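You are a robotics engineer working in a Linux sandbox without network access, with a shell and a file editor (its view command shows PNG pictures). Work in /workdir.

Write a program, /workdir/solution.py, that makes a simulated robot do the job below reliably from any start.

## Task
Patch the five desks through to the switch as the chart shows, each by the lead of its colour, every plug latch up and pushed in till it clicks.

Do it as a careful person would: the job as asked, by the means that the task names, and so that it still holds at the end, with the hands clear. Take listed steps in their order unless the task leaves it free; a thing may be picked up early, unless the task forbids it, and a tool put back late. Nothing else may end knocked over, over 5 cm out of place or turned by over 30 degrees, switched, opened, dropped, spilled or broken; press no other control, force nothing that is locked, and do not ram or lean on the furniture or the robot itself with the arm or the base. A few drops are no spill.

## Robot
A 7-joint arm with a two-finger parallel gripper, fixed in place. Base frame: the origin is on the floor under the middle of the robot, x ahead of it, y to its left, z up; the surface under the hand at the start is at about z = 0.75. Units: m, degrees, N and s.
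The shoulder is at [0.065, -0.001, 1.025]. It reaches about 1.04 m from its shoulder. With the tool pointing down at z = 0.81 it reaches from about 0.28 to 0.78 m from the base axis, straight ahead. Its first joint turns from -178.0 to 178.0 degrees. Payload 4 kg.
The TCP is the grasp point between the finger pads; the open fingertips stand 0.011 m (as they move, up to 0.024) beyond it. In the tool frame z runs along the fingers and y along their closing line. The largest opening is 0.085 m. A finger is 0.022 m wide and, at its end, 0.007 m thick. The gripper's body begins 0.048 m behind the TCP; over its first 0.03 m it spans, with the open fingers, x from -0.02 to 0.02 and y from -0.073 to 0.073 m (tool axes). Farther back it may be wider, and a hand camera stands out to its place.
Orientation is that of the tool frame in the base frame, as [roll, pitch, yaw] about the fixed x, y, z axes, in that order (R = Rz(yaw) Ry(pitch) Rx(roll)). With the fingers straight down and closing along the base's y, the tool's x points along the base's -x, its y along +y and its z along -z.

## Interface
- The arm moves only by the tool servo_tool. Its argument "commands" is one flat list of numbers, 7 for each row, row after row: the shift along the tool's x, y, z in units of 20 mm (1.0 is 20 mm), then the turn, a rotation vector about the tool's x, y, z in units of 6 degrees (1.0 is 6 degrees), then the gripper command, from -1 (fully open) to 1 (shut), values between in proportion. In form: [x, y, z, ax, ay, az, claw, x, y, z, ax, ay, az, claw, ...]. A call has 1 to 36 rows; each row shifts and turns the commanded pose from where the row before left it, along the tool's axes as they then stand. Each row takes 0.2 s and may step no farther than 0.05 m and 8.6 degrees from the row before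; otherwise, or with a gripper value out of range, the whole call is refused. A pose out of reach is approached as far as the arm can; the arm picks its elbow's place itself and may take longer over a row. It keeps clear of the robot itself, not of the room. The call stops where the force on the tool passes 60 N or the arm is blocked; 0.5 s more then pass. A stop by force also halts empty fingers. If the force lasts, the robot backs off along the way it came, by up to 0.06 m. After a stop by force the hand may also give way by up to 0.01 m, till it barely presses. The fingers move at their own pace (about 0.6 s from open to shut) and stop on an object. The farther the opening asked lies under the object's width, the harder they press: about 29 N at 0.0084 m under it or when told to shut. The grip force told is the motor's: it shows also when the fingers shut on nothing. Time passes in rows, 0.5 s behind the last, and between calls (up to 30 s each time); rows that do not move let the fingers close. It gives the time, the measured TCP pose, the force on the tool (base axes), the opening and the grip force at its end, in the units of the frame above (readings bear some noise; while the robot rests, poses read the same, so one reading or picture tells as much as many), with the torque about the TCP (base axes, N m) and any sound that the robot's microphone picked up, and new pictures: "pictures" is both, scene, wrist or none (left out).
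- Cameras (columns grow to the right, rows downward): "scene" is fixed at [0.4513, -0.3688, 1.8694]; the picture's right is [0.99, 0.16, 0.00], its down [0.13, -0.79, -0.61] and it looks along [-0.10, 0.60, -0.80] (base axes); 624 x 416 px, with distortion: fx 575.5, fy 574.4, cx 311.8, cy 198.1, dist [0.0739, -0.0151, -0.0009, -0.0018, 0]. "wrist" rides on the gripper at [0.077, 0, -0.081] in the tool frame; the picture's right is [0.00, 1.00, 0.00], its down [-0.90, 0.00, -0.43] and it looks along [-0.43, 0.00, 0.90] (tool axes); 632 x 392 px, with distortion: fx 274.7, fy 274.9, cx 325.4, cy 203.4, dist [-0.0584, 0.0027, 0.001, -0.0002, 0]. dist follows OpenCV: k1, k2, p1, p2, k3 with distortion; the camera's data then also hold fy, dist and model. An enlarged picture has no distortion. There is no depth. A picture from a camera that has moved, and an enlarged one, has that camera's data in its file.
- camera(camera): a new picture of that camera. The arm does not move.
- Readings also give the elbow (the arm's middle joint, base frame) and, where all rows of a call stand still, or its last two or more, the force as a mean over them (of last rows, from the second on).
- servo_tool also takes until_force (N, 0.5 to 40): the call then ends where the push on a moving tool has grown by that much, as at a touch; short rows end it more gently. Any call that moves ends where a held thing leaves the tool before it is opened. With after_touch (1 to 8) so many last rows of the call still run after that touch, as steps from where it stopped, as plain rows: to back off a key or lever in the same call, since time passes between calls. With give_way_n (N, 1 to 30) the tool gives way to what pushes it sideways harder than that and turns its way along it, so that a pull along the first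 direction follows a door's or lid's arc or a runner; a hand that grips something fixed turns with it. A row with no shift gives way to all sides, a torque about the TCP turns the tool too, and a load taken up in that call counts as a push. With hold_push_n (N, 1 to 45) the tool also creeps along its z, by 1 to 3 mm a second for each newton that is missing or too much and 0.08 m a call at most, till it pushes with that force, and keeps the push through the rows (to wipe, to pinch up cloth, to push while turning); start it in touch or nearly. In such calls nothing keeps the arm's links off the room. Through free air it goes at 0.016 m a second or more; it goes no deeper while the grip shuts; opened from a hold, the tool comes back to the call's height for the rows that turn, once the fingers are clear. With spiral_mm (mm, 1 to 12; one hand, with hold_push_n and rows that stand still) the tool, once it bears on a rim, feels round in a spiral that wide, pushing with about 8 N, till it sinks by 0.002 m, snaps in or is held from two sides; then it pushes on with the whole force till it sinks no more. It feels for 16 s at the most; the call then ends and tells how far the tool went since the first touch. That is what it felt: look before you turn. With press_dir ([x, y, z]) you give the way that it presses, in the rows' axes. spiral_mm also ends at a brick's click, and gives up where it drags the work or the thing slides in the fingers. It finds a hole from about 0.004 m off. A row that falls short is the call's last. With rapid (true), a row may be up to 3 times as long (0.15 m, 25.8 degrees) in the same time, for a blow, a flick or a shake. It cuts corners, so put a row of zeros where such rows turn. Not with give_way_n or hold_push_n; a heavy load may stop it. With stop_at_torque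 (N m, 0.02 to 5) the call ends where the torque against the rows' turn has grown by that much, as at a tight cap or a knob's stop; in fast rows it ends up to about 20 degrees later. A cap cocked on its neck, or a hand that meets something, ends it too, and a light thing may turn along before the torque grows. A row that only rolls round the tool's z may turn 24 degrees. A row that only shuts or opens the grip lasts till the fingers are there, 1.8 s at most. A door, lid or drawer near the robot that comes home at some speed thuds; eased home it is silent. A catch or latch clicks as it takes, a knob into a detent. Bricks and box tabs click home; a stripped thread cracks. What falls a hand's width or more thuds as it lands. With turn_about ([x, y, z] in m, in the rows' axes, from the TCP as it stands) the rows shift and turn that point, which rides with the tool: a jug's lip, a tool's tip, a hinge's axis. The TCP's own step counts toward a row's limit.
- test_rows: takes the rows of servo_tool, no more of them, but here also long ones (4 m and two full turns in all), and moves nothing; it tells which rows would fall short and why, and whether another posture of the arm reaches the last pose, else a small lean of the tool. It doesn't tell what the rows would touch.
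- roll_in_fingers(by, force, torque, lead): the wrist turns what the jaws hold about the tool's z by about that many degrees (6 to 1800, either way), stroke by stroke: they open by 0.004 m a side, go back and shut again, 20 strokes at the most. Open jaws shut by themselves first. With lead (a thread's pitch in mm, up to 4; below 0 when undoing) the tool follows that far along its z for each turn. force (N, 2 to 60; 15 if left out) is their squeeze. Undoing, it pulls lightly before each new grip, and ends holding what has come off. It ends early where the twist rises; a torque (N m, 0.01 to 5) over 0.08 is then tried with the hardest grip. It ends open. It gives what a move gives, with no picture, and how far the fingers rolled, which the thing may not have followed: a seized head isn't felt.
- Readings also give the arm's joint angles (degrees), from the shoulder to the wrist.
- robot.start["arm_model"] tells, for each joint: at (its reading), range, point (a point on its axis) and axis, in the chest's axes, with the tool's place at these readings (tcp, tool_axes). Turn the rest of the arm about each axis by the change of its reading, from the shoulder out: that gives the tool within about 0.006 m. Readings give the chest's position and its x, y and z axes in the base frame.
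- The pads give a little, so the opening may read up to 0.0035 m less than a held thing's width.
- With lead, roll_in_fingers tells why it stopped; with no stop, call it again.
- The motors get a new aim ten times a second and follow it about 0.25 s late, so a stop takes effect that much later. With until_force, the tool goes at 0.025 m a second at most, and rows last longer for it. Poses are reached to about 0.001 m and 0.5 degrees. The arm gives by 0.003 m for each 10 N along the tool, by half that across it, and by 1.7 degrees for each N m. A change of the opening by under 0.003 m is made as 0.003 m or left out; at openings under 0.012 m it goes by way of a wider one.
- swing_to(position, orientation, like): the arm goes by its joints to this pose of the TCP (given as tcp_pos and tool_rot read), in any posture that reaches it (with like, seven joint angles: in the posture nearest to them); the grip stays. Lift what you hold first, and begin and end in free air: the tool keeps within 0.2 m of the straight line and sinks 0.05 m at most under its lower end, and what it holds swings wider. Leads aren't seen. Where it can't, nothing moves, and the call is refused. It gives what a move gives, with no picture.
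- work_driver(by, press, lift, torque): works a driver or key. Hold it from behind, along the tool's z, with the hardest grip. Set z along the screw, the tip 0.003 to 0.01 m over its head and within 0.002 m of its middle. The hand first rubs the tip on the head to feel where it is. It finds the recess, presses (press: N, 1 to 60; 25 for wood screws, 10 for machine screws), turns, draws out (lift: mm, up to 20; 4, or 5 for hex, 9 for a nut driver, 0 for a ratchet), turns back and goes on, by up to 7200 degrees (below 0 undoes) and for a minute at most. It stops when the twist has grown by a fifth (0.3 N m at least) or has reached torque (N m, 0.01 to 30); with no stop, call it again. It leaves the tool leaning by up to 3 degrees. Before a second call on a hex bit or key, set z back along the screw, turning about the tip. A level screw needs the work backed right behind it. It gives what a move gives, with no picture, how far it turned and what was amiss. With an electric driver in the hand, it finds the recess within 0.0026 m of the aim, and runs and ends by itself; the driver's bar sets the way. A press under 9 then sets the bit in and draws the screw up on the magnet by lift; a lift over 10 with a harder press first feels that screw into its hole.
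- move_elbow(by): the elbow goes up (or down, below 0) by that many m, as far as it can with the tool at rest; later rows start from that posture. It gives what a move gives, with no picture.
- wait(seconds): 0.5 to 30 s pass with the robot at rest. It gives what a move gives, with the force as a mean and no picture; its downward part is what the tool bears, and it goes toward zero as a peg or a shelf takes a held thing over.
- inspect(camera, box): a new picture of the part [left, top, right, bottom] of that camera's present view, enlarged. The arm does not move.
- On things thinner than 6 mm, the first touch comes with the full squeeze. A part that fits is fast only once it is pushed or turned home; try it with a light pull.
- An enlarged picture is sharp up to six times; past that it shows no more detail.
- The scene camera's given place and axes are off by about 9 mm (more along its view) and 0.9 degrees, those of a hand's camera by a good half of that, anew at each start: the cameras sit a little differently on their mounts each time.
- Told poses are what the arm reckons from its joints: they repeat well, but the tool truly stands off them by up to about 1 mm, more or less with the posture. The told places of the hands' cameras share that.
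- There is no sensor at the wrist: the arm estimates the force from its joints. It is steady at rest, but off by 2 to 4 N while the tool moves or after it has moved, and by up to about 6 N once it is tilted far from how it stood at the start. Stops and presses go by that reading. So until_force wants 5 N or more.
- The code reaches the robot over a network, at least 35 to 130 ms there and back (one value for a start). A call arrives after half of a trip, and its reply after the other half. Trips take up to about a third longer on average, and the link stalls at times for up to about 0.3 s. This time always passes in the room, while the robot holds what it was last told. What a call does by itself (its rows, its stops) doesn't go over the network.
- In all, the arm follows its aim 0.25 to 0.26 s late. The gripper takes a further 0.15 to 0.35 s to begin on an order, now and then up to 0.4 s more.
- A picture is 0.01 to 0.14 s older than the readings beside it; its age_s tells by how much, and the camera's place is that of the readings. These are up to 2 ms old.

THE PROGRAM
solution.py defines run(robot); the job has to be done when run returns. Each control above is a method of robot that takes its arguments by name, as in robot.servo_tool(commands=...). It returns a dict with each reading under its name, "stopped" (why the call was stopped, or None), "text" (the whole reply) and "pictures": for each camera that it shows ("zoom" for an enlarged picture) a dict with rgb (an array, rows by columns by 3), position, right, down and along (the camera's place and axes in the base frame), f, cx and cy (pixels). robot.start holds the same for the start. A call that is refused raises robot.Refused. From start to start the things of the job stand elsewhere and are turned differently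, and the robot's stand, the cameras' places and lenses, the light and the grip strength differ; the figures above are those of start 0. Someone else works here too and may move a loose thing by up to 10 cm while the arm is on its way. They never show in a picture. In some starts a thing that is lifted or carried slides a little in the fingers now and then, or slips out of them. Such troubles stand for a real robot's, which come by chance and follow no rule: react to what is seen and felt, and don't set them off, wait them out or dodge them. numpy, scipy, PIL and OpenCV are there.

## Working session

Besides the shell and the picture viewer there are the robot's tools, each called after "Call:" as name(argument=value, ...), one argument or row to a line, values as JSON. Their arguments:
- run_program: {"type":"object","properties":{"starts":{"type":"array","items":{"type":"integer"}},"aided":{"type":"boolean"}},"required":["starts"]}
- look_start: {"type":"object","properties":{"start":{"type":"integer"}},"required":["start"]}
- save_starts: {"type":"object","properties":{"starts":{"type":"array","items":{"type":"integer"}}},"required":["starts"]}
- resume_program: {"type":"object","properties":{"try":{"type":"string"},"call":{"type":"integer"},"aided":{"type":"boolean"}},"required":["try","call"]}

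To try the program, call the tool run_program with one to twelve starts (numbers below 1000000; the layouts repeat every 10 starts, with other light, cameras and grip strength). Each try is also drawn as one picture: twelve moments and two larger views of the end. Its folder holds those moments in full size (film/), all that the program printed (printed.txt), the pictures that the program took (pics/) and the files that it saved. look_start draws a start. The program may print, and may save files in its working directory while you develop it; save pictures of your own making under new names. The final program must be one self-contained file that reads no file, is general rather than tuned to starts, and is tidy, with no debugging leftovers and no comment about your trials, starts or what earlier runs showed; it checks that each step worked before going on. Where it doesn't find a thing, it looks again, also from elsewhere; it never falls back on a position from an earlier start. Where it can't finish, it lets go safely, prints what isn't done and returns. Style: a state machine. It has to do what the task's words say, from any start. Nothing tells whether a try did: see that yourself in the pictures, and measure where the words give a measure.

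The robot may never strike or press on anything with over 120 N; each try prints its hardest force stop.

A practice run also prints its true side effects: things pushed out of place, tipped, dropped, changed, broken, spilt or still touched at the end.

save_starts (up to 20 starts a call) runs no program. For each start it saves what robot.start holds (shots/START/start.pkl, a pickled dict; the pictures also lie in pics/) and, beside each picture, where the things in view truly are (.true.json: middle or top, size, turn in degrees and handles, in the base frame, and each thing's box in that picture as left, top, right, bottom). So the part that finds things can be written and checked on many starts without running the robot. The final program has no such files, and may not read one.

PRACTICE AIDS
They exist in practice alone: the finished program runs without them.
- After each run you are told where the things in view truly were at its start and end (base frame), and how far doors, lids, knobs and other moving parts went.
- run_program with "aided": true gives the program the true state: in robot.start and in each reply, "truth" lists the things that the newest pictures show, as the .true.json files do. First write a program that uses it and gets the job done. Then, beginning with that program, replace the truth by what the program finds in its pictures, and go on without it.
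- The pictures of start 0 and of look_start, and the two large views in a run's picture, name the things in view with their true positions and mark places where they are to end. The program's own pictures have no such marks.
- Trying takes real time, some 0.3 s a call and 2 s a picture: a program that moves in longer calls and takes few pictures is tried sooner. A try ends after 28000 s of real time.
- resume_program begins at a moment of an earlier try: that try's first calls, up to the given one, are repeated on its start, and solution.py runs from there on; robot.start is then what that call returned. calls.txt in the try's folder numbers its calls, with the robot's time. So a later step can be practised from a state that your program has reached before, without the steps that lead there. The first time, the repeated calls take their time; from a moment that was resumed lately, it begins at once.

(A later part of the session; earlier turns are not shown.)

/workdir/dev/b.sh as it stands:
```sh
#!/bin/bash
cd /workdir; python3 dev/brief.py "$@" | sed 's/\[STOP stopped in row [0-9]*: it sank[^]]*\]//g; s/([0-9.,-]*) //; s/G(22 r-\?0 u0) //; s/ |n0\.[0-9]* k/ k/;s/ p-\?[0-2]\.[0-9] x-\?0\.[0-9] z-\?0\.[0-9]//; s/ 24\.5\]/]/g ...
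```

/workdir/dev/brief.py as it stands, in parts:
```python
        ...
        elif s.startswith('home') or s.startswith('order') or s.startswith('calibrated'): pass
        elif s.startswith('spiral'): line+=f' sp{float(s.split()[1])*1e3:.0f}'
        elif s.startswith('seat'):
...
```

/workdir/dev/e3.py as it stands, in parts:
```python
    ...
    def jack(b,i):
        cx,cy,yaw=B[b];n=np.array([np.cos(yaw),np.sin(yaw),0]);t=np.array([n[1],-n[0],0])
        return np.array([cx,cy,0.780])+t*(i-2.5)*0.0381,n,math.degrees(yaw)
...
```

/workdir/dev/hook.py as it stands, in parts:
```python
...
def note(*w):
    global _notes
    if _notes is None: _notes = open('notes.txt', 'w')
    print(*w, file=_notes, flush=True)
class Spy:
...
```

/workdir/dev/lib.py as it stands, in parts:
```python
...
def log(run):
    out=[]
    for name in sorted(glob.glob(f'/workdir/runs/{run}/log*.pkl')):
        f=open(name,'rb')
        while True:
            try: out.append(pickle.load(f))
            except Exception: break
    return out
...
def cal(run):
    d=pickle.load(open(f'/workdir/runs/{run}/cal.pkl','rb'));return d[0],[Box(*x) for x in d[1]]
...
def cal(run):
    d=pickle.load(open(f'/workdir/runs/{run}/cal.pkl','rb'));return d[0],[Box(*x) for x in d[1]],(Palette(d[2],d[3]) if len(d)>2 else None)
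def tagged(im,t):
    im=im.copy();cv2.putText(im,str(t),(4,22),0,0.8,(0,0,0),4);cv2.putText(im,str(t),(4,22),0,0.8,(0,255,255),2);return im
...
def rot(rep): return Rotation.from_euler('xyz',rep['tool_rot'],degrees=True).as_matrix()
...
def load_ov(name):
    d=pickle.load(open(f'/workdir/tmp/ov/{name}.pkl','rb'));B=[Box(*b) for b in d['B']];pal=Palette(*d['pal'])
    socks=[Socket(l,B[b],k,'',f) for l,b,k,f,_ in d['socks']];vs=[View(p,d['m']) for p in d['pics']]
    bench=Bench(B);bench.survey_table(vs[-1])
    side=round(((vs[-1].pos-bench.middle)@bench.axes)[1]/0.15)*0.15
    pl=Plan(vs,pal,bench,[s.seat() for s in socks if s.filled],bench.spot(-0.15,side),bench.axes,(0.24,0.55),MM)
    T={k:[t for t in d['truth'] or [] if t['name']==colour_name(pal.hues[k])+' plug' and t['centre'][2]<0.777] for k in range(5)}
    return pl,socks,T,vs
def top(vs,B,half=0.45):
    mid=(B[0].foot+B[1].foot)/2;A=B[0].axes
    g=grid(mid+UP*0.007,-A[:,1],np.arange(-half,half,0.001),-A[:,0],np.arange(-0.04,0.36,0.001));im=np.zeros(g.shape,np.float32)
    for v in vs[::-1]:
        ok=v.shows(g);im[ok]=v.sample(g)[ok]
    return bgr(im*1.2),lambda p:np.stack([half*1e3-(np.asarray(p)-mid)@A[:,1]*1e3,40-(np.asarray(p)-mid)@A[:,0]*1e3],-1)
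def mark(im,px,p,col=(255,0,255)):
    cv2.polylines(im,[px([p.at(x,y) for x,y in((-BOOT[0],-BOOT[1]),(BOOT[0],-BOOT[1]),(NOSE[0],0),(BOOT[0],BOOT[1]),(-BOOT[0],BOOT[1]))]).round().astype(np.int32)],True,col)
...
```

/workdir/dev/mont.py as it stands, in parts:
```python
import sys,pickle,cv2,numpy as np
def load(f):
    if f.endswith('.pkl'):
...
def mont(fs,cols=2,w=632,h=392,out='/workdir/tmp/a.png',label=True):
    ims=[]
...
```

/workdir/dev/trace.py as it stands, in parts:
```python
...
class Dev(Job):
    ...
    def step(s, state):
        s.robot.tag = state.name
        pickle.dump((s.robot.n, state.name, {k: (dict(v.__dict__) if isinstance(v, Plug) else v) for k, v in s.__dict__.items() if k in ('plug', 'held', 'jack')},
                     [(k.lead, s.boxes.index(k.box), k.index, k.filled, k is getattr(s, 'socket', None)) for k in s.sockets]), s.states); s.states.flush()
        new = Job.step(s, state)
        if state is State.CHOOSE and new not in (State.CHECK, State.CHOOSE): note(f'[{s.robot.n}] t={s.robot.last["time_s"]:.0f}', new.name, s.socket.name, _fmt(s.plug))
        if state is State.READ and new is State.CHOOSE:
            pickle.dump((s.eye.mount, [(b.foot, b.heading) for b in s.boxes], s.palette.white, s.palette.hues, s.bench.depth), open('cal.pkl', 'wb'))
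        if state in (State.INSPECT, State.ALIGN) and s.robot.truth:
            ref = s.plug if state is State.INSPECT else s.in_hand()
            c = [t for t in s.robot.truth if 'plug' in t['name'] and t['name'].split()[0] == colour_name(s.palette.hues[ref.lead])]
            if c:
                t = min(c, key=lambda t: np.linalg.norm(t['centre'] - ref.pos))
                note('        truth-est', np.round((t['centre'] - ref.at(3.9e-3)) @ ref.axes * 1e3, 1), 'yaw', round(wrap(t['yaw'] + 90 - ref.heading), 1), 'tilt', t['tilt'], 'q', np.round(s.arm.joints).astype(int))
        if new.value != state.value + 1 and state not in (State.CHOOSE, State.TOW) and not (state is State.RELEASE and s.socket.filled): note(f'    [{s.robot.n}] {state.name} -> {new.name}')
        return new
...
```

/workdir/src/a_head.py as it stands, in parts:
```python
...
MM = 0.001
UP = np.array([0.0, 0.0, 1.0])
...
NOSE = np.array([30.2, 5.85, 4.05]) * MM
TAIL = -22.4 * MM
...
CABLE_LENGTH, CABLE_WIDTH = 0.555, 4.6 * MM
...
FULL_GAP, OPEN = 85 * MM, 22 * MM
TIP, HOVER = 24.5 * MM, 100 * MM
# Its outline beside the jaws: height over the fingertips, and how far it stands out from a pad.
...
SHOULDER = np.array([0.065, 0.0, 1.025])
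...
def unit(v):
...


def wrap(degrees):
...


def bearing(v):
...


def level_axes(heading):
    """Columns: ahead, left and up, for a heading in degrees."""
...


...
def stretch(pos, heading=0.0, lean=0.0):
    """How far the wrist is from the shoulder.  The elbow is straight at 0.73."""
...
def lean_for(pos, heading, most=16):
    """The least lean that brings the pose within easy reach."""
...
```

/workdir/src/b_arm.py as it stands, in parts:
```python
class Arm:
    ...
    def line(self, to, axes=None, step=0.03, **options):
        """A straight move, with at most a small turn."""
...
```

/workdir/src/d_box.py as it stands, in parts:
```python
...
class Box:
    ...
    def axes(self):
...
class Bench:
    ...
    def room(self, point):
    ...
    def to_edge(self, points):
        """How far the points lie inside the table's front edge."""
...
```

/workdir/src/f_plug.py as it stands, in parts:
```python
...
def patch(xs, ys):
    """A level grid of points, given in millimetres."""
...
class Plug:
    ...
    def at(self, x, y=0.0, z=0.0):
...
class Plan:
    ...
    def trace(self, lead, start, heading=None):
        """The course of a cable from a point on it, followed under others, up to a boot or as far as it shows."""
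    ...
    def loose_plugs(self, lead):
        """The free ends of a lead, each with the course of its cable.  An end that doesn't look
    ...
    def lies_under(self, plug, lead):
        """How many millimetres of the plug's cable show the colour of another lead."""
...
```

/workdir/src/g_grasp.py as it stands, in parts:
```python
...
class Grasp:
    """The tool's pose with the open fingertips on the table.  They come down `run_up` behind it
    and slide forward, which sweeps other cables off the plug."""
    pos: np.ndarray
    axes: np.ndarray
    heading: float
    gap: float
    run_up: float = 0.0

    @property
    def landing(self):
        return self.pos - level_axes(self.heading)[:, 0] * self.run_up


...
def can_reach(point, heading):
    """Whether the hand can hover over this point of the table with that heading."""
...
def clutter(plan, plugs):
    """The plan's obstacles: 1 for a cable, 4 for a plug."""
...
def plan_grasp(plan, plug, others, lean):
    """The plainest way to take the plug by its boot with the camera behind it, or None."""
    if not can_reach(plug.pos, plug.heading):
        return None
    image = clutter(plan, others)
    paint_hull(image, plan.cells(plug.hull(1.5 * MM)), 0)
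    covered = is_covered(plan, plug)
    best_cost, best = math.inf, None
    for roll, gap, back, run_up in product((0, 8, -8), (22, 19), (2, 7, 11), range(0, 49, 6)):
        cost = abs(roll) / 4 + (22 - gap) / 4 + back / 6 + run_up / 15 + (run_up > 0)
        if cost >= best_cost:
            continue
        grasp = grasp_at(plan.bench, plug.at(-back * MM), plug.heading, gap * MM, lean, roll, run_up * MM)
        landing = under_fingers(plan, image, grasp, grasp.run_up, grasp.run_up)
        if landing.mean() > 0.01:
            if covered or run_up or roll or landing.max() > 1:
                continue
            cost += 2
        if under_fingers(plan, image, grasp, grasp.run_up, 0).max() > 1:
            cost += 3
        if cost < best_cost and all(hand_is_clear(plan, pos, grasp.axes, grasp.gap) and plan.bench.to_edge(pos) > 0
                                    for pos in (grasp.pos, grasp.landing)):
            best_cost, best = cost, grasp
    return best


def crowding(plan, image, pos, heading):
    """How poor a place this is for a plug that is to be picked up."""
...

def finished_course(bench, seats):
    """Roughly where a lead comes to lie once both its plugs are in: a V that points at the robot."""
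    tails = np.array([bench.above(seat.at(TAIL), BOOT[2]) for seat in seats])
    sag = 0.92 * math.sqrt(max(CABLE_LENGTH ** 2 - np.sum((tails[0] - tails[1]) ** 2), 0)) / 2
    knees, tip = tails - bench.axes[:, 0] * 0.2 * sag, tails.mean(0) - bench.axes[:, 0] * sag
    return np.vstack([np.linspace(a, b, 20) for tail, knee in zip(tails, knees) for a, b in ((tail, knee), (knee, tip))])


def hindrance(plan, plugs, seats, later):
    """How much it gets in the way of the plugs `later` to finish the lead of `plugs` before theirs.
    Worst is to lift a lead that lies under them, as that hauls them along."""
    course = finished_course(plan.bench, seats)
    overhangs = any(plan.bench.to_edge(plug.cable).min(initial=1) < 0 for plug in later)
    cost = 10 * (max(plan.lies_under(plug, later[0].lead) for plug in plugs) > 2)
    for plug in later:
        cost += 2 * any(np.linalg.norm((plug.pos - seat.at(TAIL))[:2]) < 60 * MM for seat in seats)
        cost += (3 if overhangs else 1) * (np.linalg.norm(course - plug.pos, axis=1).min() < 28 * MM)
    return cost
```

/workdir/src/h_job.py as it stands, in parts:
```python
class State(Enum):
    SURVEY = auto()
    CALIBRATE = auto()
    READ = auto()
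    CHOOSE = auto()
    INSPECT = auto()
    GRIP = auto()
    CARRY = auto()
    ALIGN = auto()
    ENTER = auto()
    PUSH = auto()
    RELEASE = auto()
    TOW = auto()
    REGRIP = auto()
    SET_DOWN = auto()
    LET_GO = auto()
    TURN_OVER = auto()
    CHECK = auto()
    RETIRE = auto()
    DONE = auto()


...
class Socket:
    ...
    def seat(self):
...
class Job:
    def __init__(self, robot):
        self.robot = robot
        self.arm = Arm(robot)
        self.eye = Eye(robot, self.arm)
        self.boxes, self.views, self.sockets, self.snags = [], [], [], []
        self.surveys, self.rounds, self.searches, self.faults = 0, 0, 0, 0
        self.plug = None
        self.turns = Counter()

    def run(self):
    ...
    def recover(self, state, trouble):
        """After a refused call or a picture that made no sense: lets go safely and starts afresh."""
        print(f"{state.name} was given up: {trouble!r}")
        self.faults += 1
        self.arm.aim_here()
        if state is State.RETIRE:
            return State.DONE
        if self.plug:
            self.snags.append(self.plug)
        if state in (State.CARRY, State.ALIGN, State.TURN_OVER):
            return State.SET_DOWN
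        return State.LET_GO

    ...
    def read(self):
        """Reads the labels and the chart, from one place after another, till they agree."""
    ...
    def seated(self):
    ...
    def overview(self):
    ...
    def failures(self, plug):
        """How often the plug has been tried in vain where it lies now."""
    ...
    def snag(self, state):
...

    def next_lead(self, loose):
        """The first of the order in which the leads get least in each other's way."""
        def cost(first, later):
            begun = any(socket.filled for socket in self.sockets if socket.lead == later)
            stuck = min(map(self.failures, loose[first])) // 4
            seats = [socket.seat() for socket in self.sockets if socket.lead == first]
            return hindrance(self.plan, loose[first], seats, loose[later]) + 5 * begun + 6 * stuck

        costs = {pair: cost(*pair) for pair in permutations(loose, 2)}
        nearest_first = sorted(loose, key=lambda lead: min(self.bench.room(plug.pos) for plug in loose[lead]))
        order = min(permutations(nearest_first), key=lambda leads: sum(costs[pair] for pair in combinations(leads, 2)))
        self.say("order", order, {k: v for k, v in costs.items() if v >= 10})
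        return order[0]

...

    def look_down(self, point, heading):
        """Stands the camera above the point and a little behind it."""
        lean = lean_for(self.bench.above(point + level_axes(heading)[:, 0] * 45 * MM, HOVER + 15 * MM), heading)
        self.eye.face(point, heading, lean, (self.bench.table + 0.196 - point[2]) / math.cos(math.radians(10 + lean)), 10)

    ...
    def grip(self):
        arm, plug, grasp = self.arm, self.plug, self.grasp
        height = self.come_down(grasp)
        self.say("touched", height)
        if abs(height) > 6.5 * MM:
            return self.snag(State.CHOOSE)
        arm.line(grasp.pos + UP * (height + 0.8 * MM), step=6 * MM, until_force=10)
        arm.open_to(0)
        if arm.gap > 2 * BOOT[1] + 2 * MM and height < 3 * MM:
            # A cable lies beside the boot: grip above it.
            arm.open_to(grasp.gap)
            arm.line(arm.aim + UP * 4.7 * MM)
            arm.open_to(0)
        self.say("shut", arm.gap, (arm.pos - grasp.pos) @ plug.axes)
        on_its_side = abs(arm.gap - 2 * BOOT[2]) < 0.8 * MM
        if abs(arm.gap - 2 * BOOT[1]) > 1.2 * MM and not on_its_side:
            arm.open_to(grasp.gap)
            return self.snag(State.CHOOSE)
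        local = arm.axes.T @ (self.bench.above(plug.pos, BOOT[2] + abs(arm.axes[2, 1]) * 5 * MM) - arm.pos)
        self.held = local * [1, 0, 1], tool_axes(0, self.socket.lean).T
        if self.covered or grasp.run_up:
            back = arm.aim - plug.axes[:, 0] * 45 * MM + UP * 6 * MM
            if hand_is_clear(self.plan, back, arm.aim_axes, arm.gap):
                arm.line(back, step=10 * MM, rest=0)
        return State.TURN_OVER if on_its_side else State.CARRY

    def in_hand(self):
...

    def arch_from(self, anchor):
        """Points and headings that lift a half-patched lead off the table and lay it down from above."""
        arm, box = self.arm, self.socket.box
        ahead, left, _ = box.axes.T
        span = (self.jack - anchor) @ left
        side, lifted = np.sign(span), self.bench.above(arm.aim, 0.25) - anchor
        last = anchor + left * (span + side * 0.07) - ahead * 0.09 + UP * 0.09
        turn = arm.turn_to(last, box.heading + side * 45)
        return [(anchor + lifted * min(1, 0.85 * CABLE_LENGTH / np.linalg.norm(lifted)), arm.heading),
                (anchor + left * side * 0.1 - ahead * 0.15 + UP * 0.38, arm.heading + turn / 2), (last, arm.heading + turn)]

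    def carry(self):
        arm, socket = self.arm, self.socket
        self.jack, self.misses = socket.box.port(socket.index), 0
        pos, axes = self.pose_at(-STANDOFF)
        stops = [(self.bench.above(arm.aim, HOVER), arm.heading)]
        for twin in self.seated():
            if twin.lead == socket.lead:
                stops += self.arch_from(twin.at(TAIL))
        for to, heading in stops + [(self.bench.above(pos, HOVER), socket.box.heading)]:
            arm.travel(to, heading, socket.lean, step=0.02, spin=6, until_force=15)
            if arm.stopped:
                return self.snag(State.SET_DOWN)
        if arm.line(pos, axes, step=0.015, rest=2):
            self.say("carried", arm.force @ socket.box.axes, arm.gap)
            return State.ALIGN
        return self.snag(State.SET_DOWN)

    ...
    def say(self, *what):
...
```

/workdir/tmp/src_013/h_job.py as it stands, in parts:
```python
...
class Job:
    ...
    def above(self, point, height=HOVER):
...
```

View /workdir/tmp/a.png

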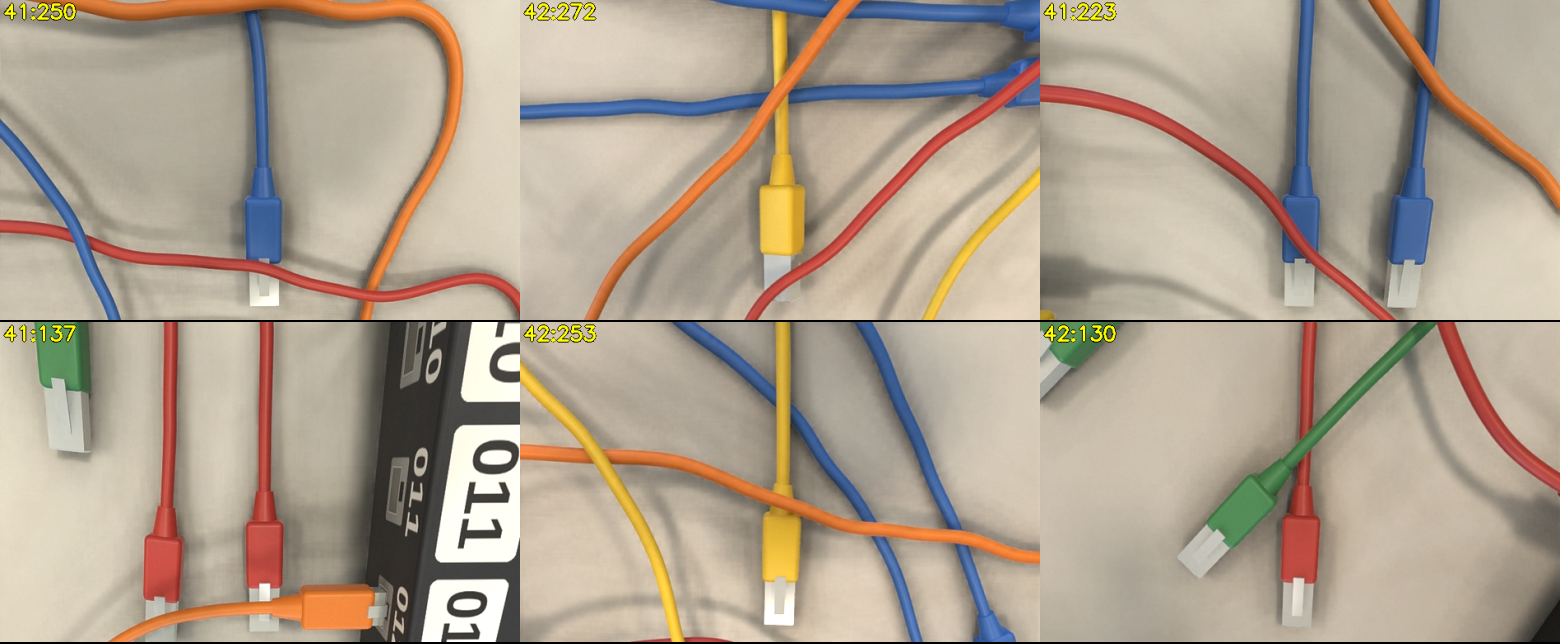

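```bash
cd /workdir && cat > dev/t6.py <<'E'
exec(open('/workdir/dev/lib.py').read())
import os
for d in sorted(glob.glob('/workdir/runs/'+sys.argv[1])):
    r=os.path.basename(d);L=log(r);m,B,pal=cal(r);A=B[0].axes;mid=(B[0].foot+B[1].foot)/2
    for n,name,k,tag,rep in L:
        w=[str(b) for a,b in rep.items() if a.startswith('out of reach')]
        if (w and 'joint 4' not in w[0]) or 'blocked' in (rep['stopped'] or ''):
            print(r[9:],n,tag,np.round((rep['tcp_pos']-mid)@A*1e3).astype(int),'r',round(np.linalg.norm((rep['tcp_pos']-SHOULDER)[:2]),2),'hd',round(wrap(bearing(rot(rep)[:,1])-90-bearing(rep['tcp_pos']-SHOULDER))),'q',np.round(rep['joint angles']).astype(int),'ez',rep['elbow'][2],(w or ['blocked'])[0][8:50])
E
python3 dev/t6.py '015_start4*'; python3 -c "
import pickle;d=pickle.load(open('shots/0/start.pkl','rb'));print([j['range'] for j in d['arm_model']['joints']] if 'joints' in d['arm_model'] else d['arm_model'])" | cut -c1-900
```

```text
42 190 CHOOSE [-164   -1  349] r 0.45 hd 3 q [  33   26  -16   65 -174  -96   -2] ez 1.4039 
42 267 CHOOSE [-164    1  349] r 0.45 hd 3 q [  31   26  -20   65 -172  -96   -4] ez 1.4038 
43 243 CHOOSE [-123  -30  198] r 0.45 hd -9 q [  25   46  -49   74 -155  -91  -30] ez 1.3201 
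46 23 CHOOSE [-78  -1 365] r 0.49 hd -4 q [126   6  84 102 171 -45   6] ez 1.4431 ow 2: the arm would meet the robot's body;
46 69 CHOOSE [-293  407   97] r 0.52 hd -113 q [116  41  23  89 162 -54 -97] ez 1.342 ow 3: the arm would meet the robot's body;
46 70 CHOOSE [-293  407   97] r 0.52 hd -113 q [116  41  23  89 162 -54 -97] ez 1.3421 ow 1: the arm would meet the robot's body;
46 401 CHOOSE [-165    0  350] r 0.4 hd -4 q [  30   20  -28   75 -172  -93  -12] ez 1.422 
46 419 CHOOSE [-166    0  350] r 0.4 hd -5 q [  23   21  -38   75 -169  -94  -16] ez 1.4178 
47 302 CHOOSE [-135  121  177] r 0.57 hd -72 q [  52   45  -44   75 -151  -67  -91] ez 1.3271 
47 303 CHOOSE [-136  126  173] r 0.57 hd -49 q [  53   45  -40   74 -158  -65  -62] ez 1.3272 
47 304 CHOOSE [-116  115  174] r 0.58 hd -42 q [  50   48  -42   68 -159  -70  -53] ez 1.309 
47 308 INSPECT [-122   53  128] r 0.55 hd -97 q [  48   40  -32   89 -158  -49 -112] ez 1.348 
48 120 CARRY [-309   20  241] r 0.32 hd -130 q [ 108   71  132  112  128 -117  -47] ez 1.16 ow 8: the arm would meet the robot's body;
48 276 TOW [-295  534   42] r 0.69 hd -102 q [ 108   67    6   39  175  -74 -100] ez 1.188 row 23: the arm would meet the robot's bod
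48 404 CARRY [-294   88  184] r 0.36 hd -124 q [  83   15   14  111  176  -54 -119] ez 1.4301 ow 5: the arm would meet the robot's body;
48 405 CARRY [-291   87  190] r 0.37 hd -123 q [  82   15   14  110  176  -55 -117] ez 1.4309 ow 1: the arm would meet the robot's body;
49 304 CHOOSE [-164    0  350] r 0.44 hd -10 q [ 19  23  15  68 174 -96  -5] ez 1.411 
{'at': [81.28, 6.91, -1.57, 88.18, 0.19, 84.79, 96.92], 'range': [[-175.0, 175.0], [-126.0, 126.0], [-175.0, 175.0], [2.0, 145.0], [-175.0, 175.0], [-117.0, 117.0], [-175.0, 175.0]], 'point': [[0.06, 0.0, -0.1284], [0.0653, -0.0008, 0.0], [0.0754, 0.0232, 0.2089], [0.073, 0.049, 0.4177], [0.0925, 0.2558, 0.3993], [0.1054, 0.3605, 0.3899], [0.1053, 0.3609, 0.2224]], 'axis': [[0.0, 0.0, 1.0], [-0.9884, 0.1516, 0.0], [-0.0182, -0.1188, -0.9927], [-0.9922, 0.1247, 0.0033], [-0.1239, -0.9883, 0.0887], [-0.9922, 0.1244, 0.0], [-0.0003, -0.0021, 1.0]], 'slides': [False, False, False, False, False, False, False], 'tcp': [0.1053, 0.3612, 0.0804], 'tool_axes': [[-1.0, 0.0039, -0.0003], [0.0039, 1.0, 0.0021], [0.0003, 0.0021, -1.0]]}
```

```bash
cd /workdir && cp -r src tmp/src_015 && python3 - <<'P'
s=open('src/a_head.py').read()
s=s.replace("TIP, HOVER = 24.5 * MM, 100 * MM","TIP, HOVER, HANG = 24.5 * MM, 100 * MM, 0.66")
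open('src/a_head.py','w').write(s)

s=open('src/g_grasp.py').read()
s=s.replace("""    run_up: float = 0.0

    @property
    def landing""","""    run_up: float = 0.0
    cost: float = 0.0

    @property
    def landing""")
s=s.replace("""            best_cost, best = cost, grasp
    return best


def crowding""","""            best_cost, best, grasp.cost = cost, grasp, cost + 4 * covered
    return best


def crowding""")
a=s.index("def finished_course")
s=s[:a]+'''def plan_lay(plan, image, seat):
    """How to lay a hanging lead down on the way to its jack, with the other plug in the open and the
    cable's bend the way it was coiled: the point where that plug touches down, the heading from there,
    and the corner at which the hand turns to the jack."""
    bench, best_cost, best = plan.bench, math.inf, None
    side, goal = np.sign((seat.pos - bench.middle) @ bench.axes[:, 1]), bench.above(seat.at(-40 * MM), 0)
    for spot, swing in product(bench.spot(-0.18) + patch(range(-90, 91, 18), range(-400, 401, 20)) @ bench.axes.T, (50, 70)):
        heading = bearing(spot - SHOULDER) + side * swing
        way, rest = level_axes(heading)[:, 0], goal - spot
        if not 0.2 < np.linalg.norm(rest) < 0.9 * CABLE_LENGTH or np.cross(rest, way)[2] * side < -0.1:
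            continue
        wanted = (CABLE_LENGTH ** 2 - rest @ rest) / (2 * (CABLE_LENGTH - rest @ way))
        corners = [c for c in spot + np.outer(np.arange(0.12, wanted, 0.02), way)
                   if bench.room(c) > 50 * MM and bench.to_edge(c) > 50 * MM and stretch(c + UP * HOVER) < 0.7]
        if corners:
            cost = (crowding(plan, image, spot + way * NOSE[0], heading + 180)
                    + (wanted - np.linalg.norm(corners[-1] - spot)) / 0.1 + np.linalg.norm(spot - SHOULDER) / 0.2)
            if cost < best_cost:
                best_cost, best = cost, (spot, heading, corners[-1])
    return best


'''+s[a:]
a=s.index("def hindrance")
s=s[:a]+'''def hindrance(plan, plugs, seats, plug):
    """How much harder the plug is to get at once the lead of `plugs` is in its seats."""
    course = finished_course(plan.bench, seats)
    hauled = max(plan.lies_under(own, plug.lead) for own in plugs) > 2
    near_seat = any(np.linalg.norm((plug.pos - seat.at(TAIL))[:2]) < 60 * MM for seat in seats)
    covered = np.linalg.norm(course - plug.pos, axis=1).min() < 30 * MM
    return 3 * hauled + 4 * near_seat + (6 if plan.bench.to_edge(plug.cable).min(initial=1) < 0 else 4) * covered


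def winding(plug):
    """Above zero if the plug's cable turns to the plug's right, as that of a pair's left plug does."""
    ways = np.diff(plug.cable[::4], axis=0)
    return wrap(np.diff(np.degrees(np.arctan2(ways[:, 1], ways[:, 0])))).sum()
'''
open('src/g_grasp.py','w').write(s)

s=open('src/h_job.py').read()
s=s.replace("    CARRY = auto()\n","    HOIST = auto()\n    CARRY = auto()\n")
a=s.index("    def next_lead(");b=s.index("    def look_down(")
s=s[:a]+'''    def trouble(self, plug, plugs):
        """How hard the plug is to pick up."""
        grasp = plug.score and plan_grasp(self.plan, plug, [other for other in plugs if other is not plug], 0)
        return (grasp.cost if grasp else 12) + 5 * self.failures(plug) + 10 * max(0, 0.9 - plug.score)

    def next_lead(self, loose, troubles):
        """A lead that is begun, or the first of the order in which the leads get least in each other's way."""
        def cost(order):
            return sum(min(troubles[plug] + sum(hindrances[first, plug] for first in order[:n]) for plug in loose[lead])
                       * (1 - n / 50) for n, lead in enumerate(order))

        for plug in self.seated():
            if plug.lead in loose and self.tries[plug.lead] < 8:
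                return plug.lead
        seats = {lead: [socket.seat() for socket in self.sockets if socket.lead == lead] for lead in loose}
        hindrances = {(lead, plug): hindrance(self.plan, loose[lead], seats[lead], plug)
                      for lead in loose for plug in troubles if plug.lead != lead}
        order = min(permutations(loose), key=lambda order: cost(order) + 10 * (self.tries[order[0]] // 4))
        self.say("order", order, round(cost(order), 1))
        return order[0]

    def choose(self):
        self.rounds += 1
        empty = [socket for socket in self.sockets if not socket.filled]
        if not empty or self.rounds > MAX_ROUNDS:
            return State.CHECK
        self.plan = self.overview()
        loose = {lead: self.plan.loose_plugs(lead) for lead in {socket.lead for socket in empty}}
        self.searches = 0 if all(loose.values()) else self.searches + 1
        loose = {lead: plugs for lead, plugs in loose.items() if plugs}
        if not loose:
            return State.CHOOSE
        plugs = sum(loose.values(), [])
        troubles = {plug: self.trouble(plug, plugs) for plug in plugs}
        lead = self.next_lead(loose, troubles)
        self.tries[lead] += 1
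        self.plug = min(loose[lead], key=troubles.get)
        self.others = [plug for plug in plugs if plug is not self.plug]
        # The left plug of a pair goes to the left box, so that the cable keeps its bend.
        sockets = sorted((socket for socket in empty if socket.lead == lead), key=lambda s: bearing(s.box.foot))
        self.socket = sockets[-1 if winding(self.plug) > 0 else 0]
        in_reach = can_reach(self.plug.pos, self.plug.heading) and self.bench.to_edge(self.plug.pos) > 0
        return State.INSPECT if in_reach and self.failures(self.plug) % 2 == 0 else State.TOW

'''+s[b:]
s=s.replace("        self.turns = Counter()\n","        self.turns, self.tries = Counter(), Counter()\n")
s=s.replace("""        return State.TURN_OVER if on_its_side else State.CARRY
""","""        if on_its_side:
            return State.TURN_OVER
        return State.CARRY if any(twin.lead == plug.lead for twin in self.seated()) else State.HOIST
""")
s=s.replace("""    def arch_from(self, anchor):""",'''    def hoist(self):
        """Lifts the whole lead off the table, which frees it from the others, and lays it back on top of them."""
        def move(point, height, turn, **options):
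            to, heading = bench.above(point, height), bearing(point - SHOULDER) + turn
            return arm.travel(to, heading, max(lean_for(to, heading, 72), 150 * (height - 0.36)), step=0.016, spin=4, **options)

        arm, bench = self.arm, self.bench
        image = np.where(self.plan.leads == self.plug.lead, 0, clutter(self.plan, [p for p in self.others if p.lead != self.plug.lead]))
        spot, heading, corner = plan_lay(self.plan, image, self.socket.seat())
        self.say("lay", (spot - bench.middle) @ bench.axes / MM, round(wrap(heading - bench.heading)), (corner - bench.middle) @ bench.axes / MM)
        turn, start = np.clip(wrap(heading - bearing(spot - SHOULDER)), -45, 45), spot - unit(corner - spot) * 50 * MM
        arm.line(bench.above(arm.aim, HOVER), until_force=15)
        if not arm.stopped:
            move(self.plug.cable.mean(0), HANG, 0, until_force=15)
        if arm.stopped:
            return self.snag(State.SET_DOWN)
        move(start, HANG, turn)
        self.robot.wait(seconds=2)
        move(corner, HANG - np.linalg.norm(corner - start), turn)
        return State.CARRY

    def arch_from(self, anchor):''')
s=s.replace("""        stops = [(self.bench.above(arm.aim, HOVER), arm.heading)]
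        for twin in self.seated():
            if twin.lead == socket.lead:
                stops += self.arch_from(twin.at(TAIL))
""","""        stops = []
        for twin in self.seated():
            if twin.lead == socket.lead:
                stops = [(self.bench.above(arm.aim, HOVER), arm.heading)] + self.arch_from(twin.at(TAIL))
""")
s=s.replace("        if state in (State.CARRY, State.ALIGN, State.TURN_OVER):","        if state in (State.HOIST, State.CARRY, State.ALIGN, State.TURN_OVER):")
open('src/h_job.py','w').write(s)

s=open('dev/trace.py').read()
s=s.replace("and not (state is State.RELEASE and s.socket.filled)","and not (state is State.RELEASE and s.socket.filled) and not (state is State.GRIP and new is State.CARRY)")
open('dev/trace.py','w').write(s)
s=open('dev/brief.py').read()
s=s.replace("        elif s.startswith('spiral')","        elif s.startswith('lay'): line+=' '+re.sub(r'\\s+',' ',s).replace(' 0. ]',']').replace('. ',' ').replace('[ ','[')\n        elif s.startswith('spiral')")
open('dev/brief.py','w').write(s)
P
cat > dev/x3.py <<'E'
MAX_ROUNDS = 15
class X3(Dev):
    def peek(s): s.robot.camera(camera='scene')
    def hoist(s):
        travel = s.arm.travel
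        def spy(*a, **k):
            r = travel(*a, **k); s.peek()
            if s.arm.stopped: s.robot.camera(camera='wrist')
            return r
        s.arm.travel = spy
        try: return Dev.hoist(s)
        finally: del s.arm.travel
    def carry(s):
        new = Dev.carry(s)
        if new is State.SET_DOWN: s.peek(); s.robot.camera(camera='wrist')
        return new
    def check(s): return State.RETIRE
def run(robot):
    j = X3(Spy(robot)); j.states = open('states.pkl', 'wb'); j.run(); note('time', j.robot.last['time_s'], 'calls', j.robot.n, 'rounds', j.rounds)
E
cat > dev/t7.py <<'E'
exec(open('/workdir/dev/lib.py').read())
import os
ims=[]
for r in sys.argv[1:]:
    name=r if os.path.exists(f'/workdir/tmp/ov/{r}.pkl') else sorted(os.path.basename(f)[:-4] for f in glob.glob(f'/workdir/tmp/ov/{r}_*.pkl'))[0]
    pl,socks,T,vs=load_ov(name);t0=time.process_time()
    j=Job.__new__(Job);j.plan=pl;j.bench=pl.bench;j.sockets=socks;j.snags=[];j.tries=Counter();j.rounds=0;j.searches=0;out=[];j.say=lambda *w:out.append(w)
    j.overview=lambda:pl;st=j.choose();t1=time.process_time()
    image=np.where(pl.leads==j.plug.lead,0,clutter(pl,[p for p in j.others if p.lead!=j.plug.lead]))
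    spot,h,corner=plan_lay(pl,image,j.socket.seat());t2=time.process_time()
    print(name,out,st.name,round(winding(j.plug)),f'{t1-t0:.1f} {t2-t1:.1f}')
    im,px=top(vs,pl.bench.boxes);mark(im,px,j.plug);cv2.polylines(im,[px([spot,corner,j.socket.seat().pos]).astype(np.int32)],False,(255,0,255),2)
    ims.append(tagged(im,name[9:]))
mont(ims,3,540,240)
E
python3 dev/t7.py 015_start4{0,1,2,3,4,5,6,7,8,9} 015_start41_208 015_start40_209
```

```text
015_start40_028 [('order', (2, 4, 3, 0, 1), np.float64(11.2))] INSPECT -181 1.9 0.2
015_start41_024 [('order', (0, 1, 3, 2, 4), np.float64(7.2))] INSPECT -174 1.8 0.2
015_start42_026 [('order', (1, 4, 0, 2, 3), np.float64(21.8))] INSPECT 189 2.0 0.2
015_start43_028 [('order', (0, 1, 4, 3, 2), np.float64(19.7))] INSPECT -171 1.8 0.2
015_start44_028 [('order', (0, 1, 4, 2, 3), np.float64(5.3))] INSPECT 187 1.8 0.2
015_start45_028 [('order', (2, 3, 0, 1, 4), np.float64(6.0))] INSPECT -184 2.0 0.2
015_start46_028 [('order', (2, 4, 3, 0, 1), np.float64(8.4))] INSPECT -182 2.0 0.2
015_start47_028 [('order', (0, 2, 3, 1, 4), np.float64(5.4))] INSPECT 172 1.7 0.4
015_start48_024 [('order', (0, 1, 2, 4, 3), np.float64(11.0))] INSPECT 188 1.9 0.3
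015_start49_028 [('order', (2, 3, 4, 0, 1), np.float64(1.6))] INSPECT -188 1.8 0.2
015_start41_208 [('order', (1, 3), np.float64(13.0))] INSPECT 187 0.7 0.3
015_start40_209 [('order', (0, 1), np.float64(2.6))] INSPECT 182 0.8 0.3
```

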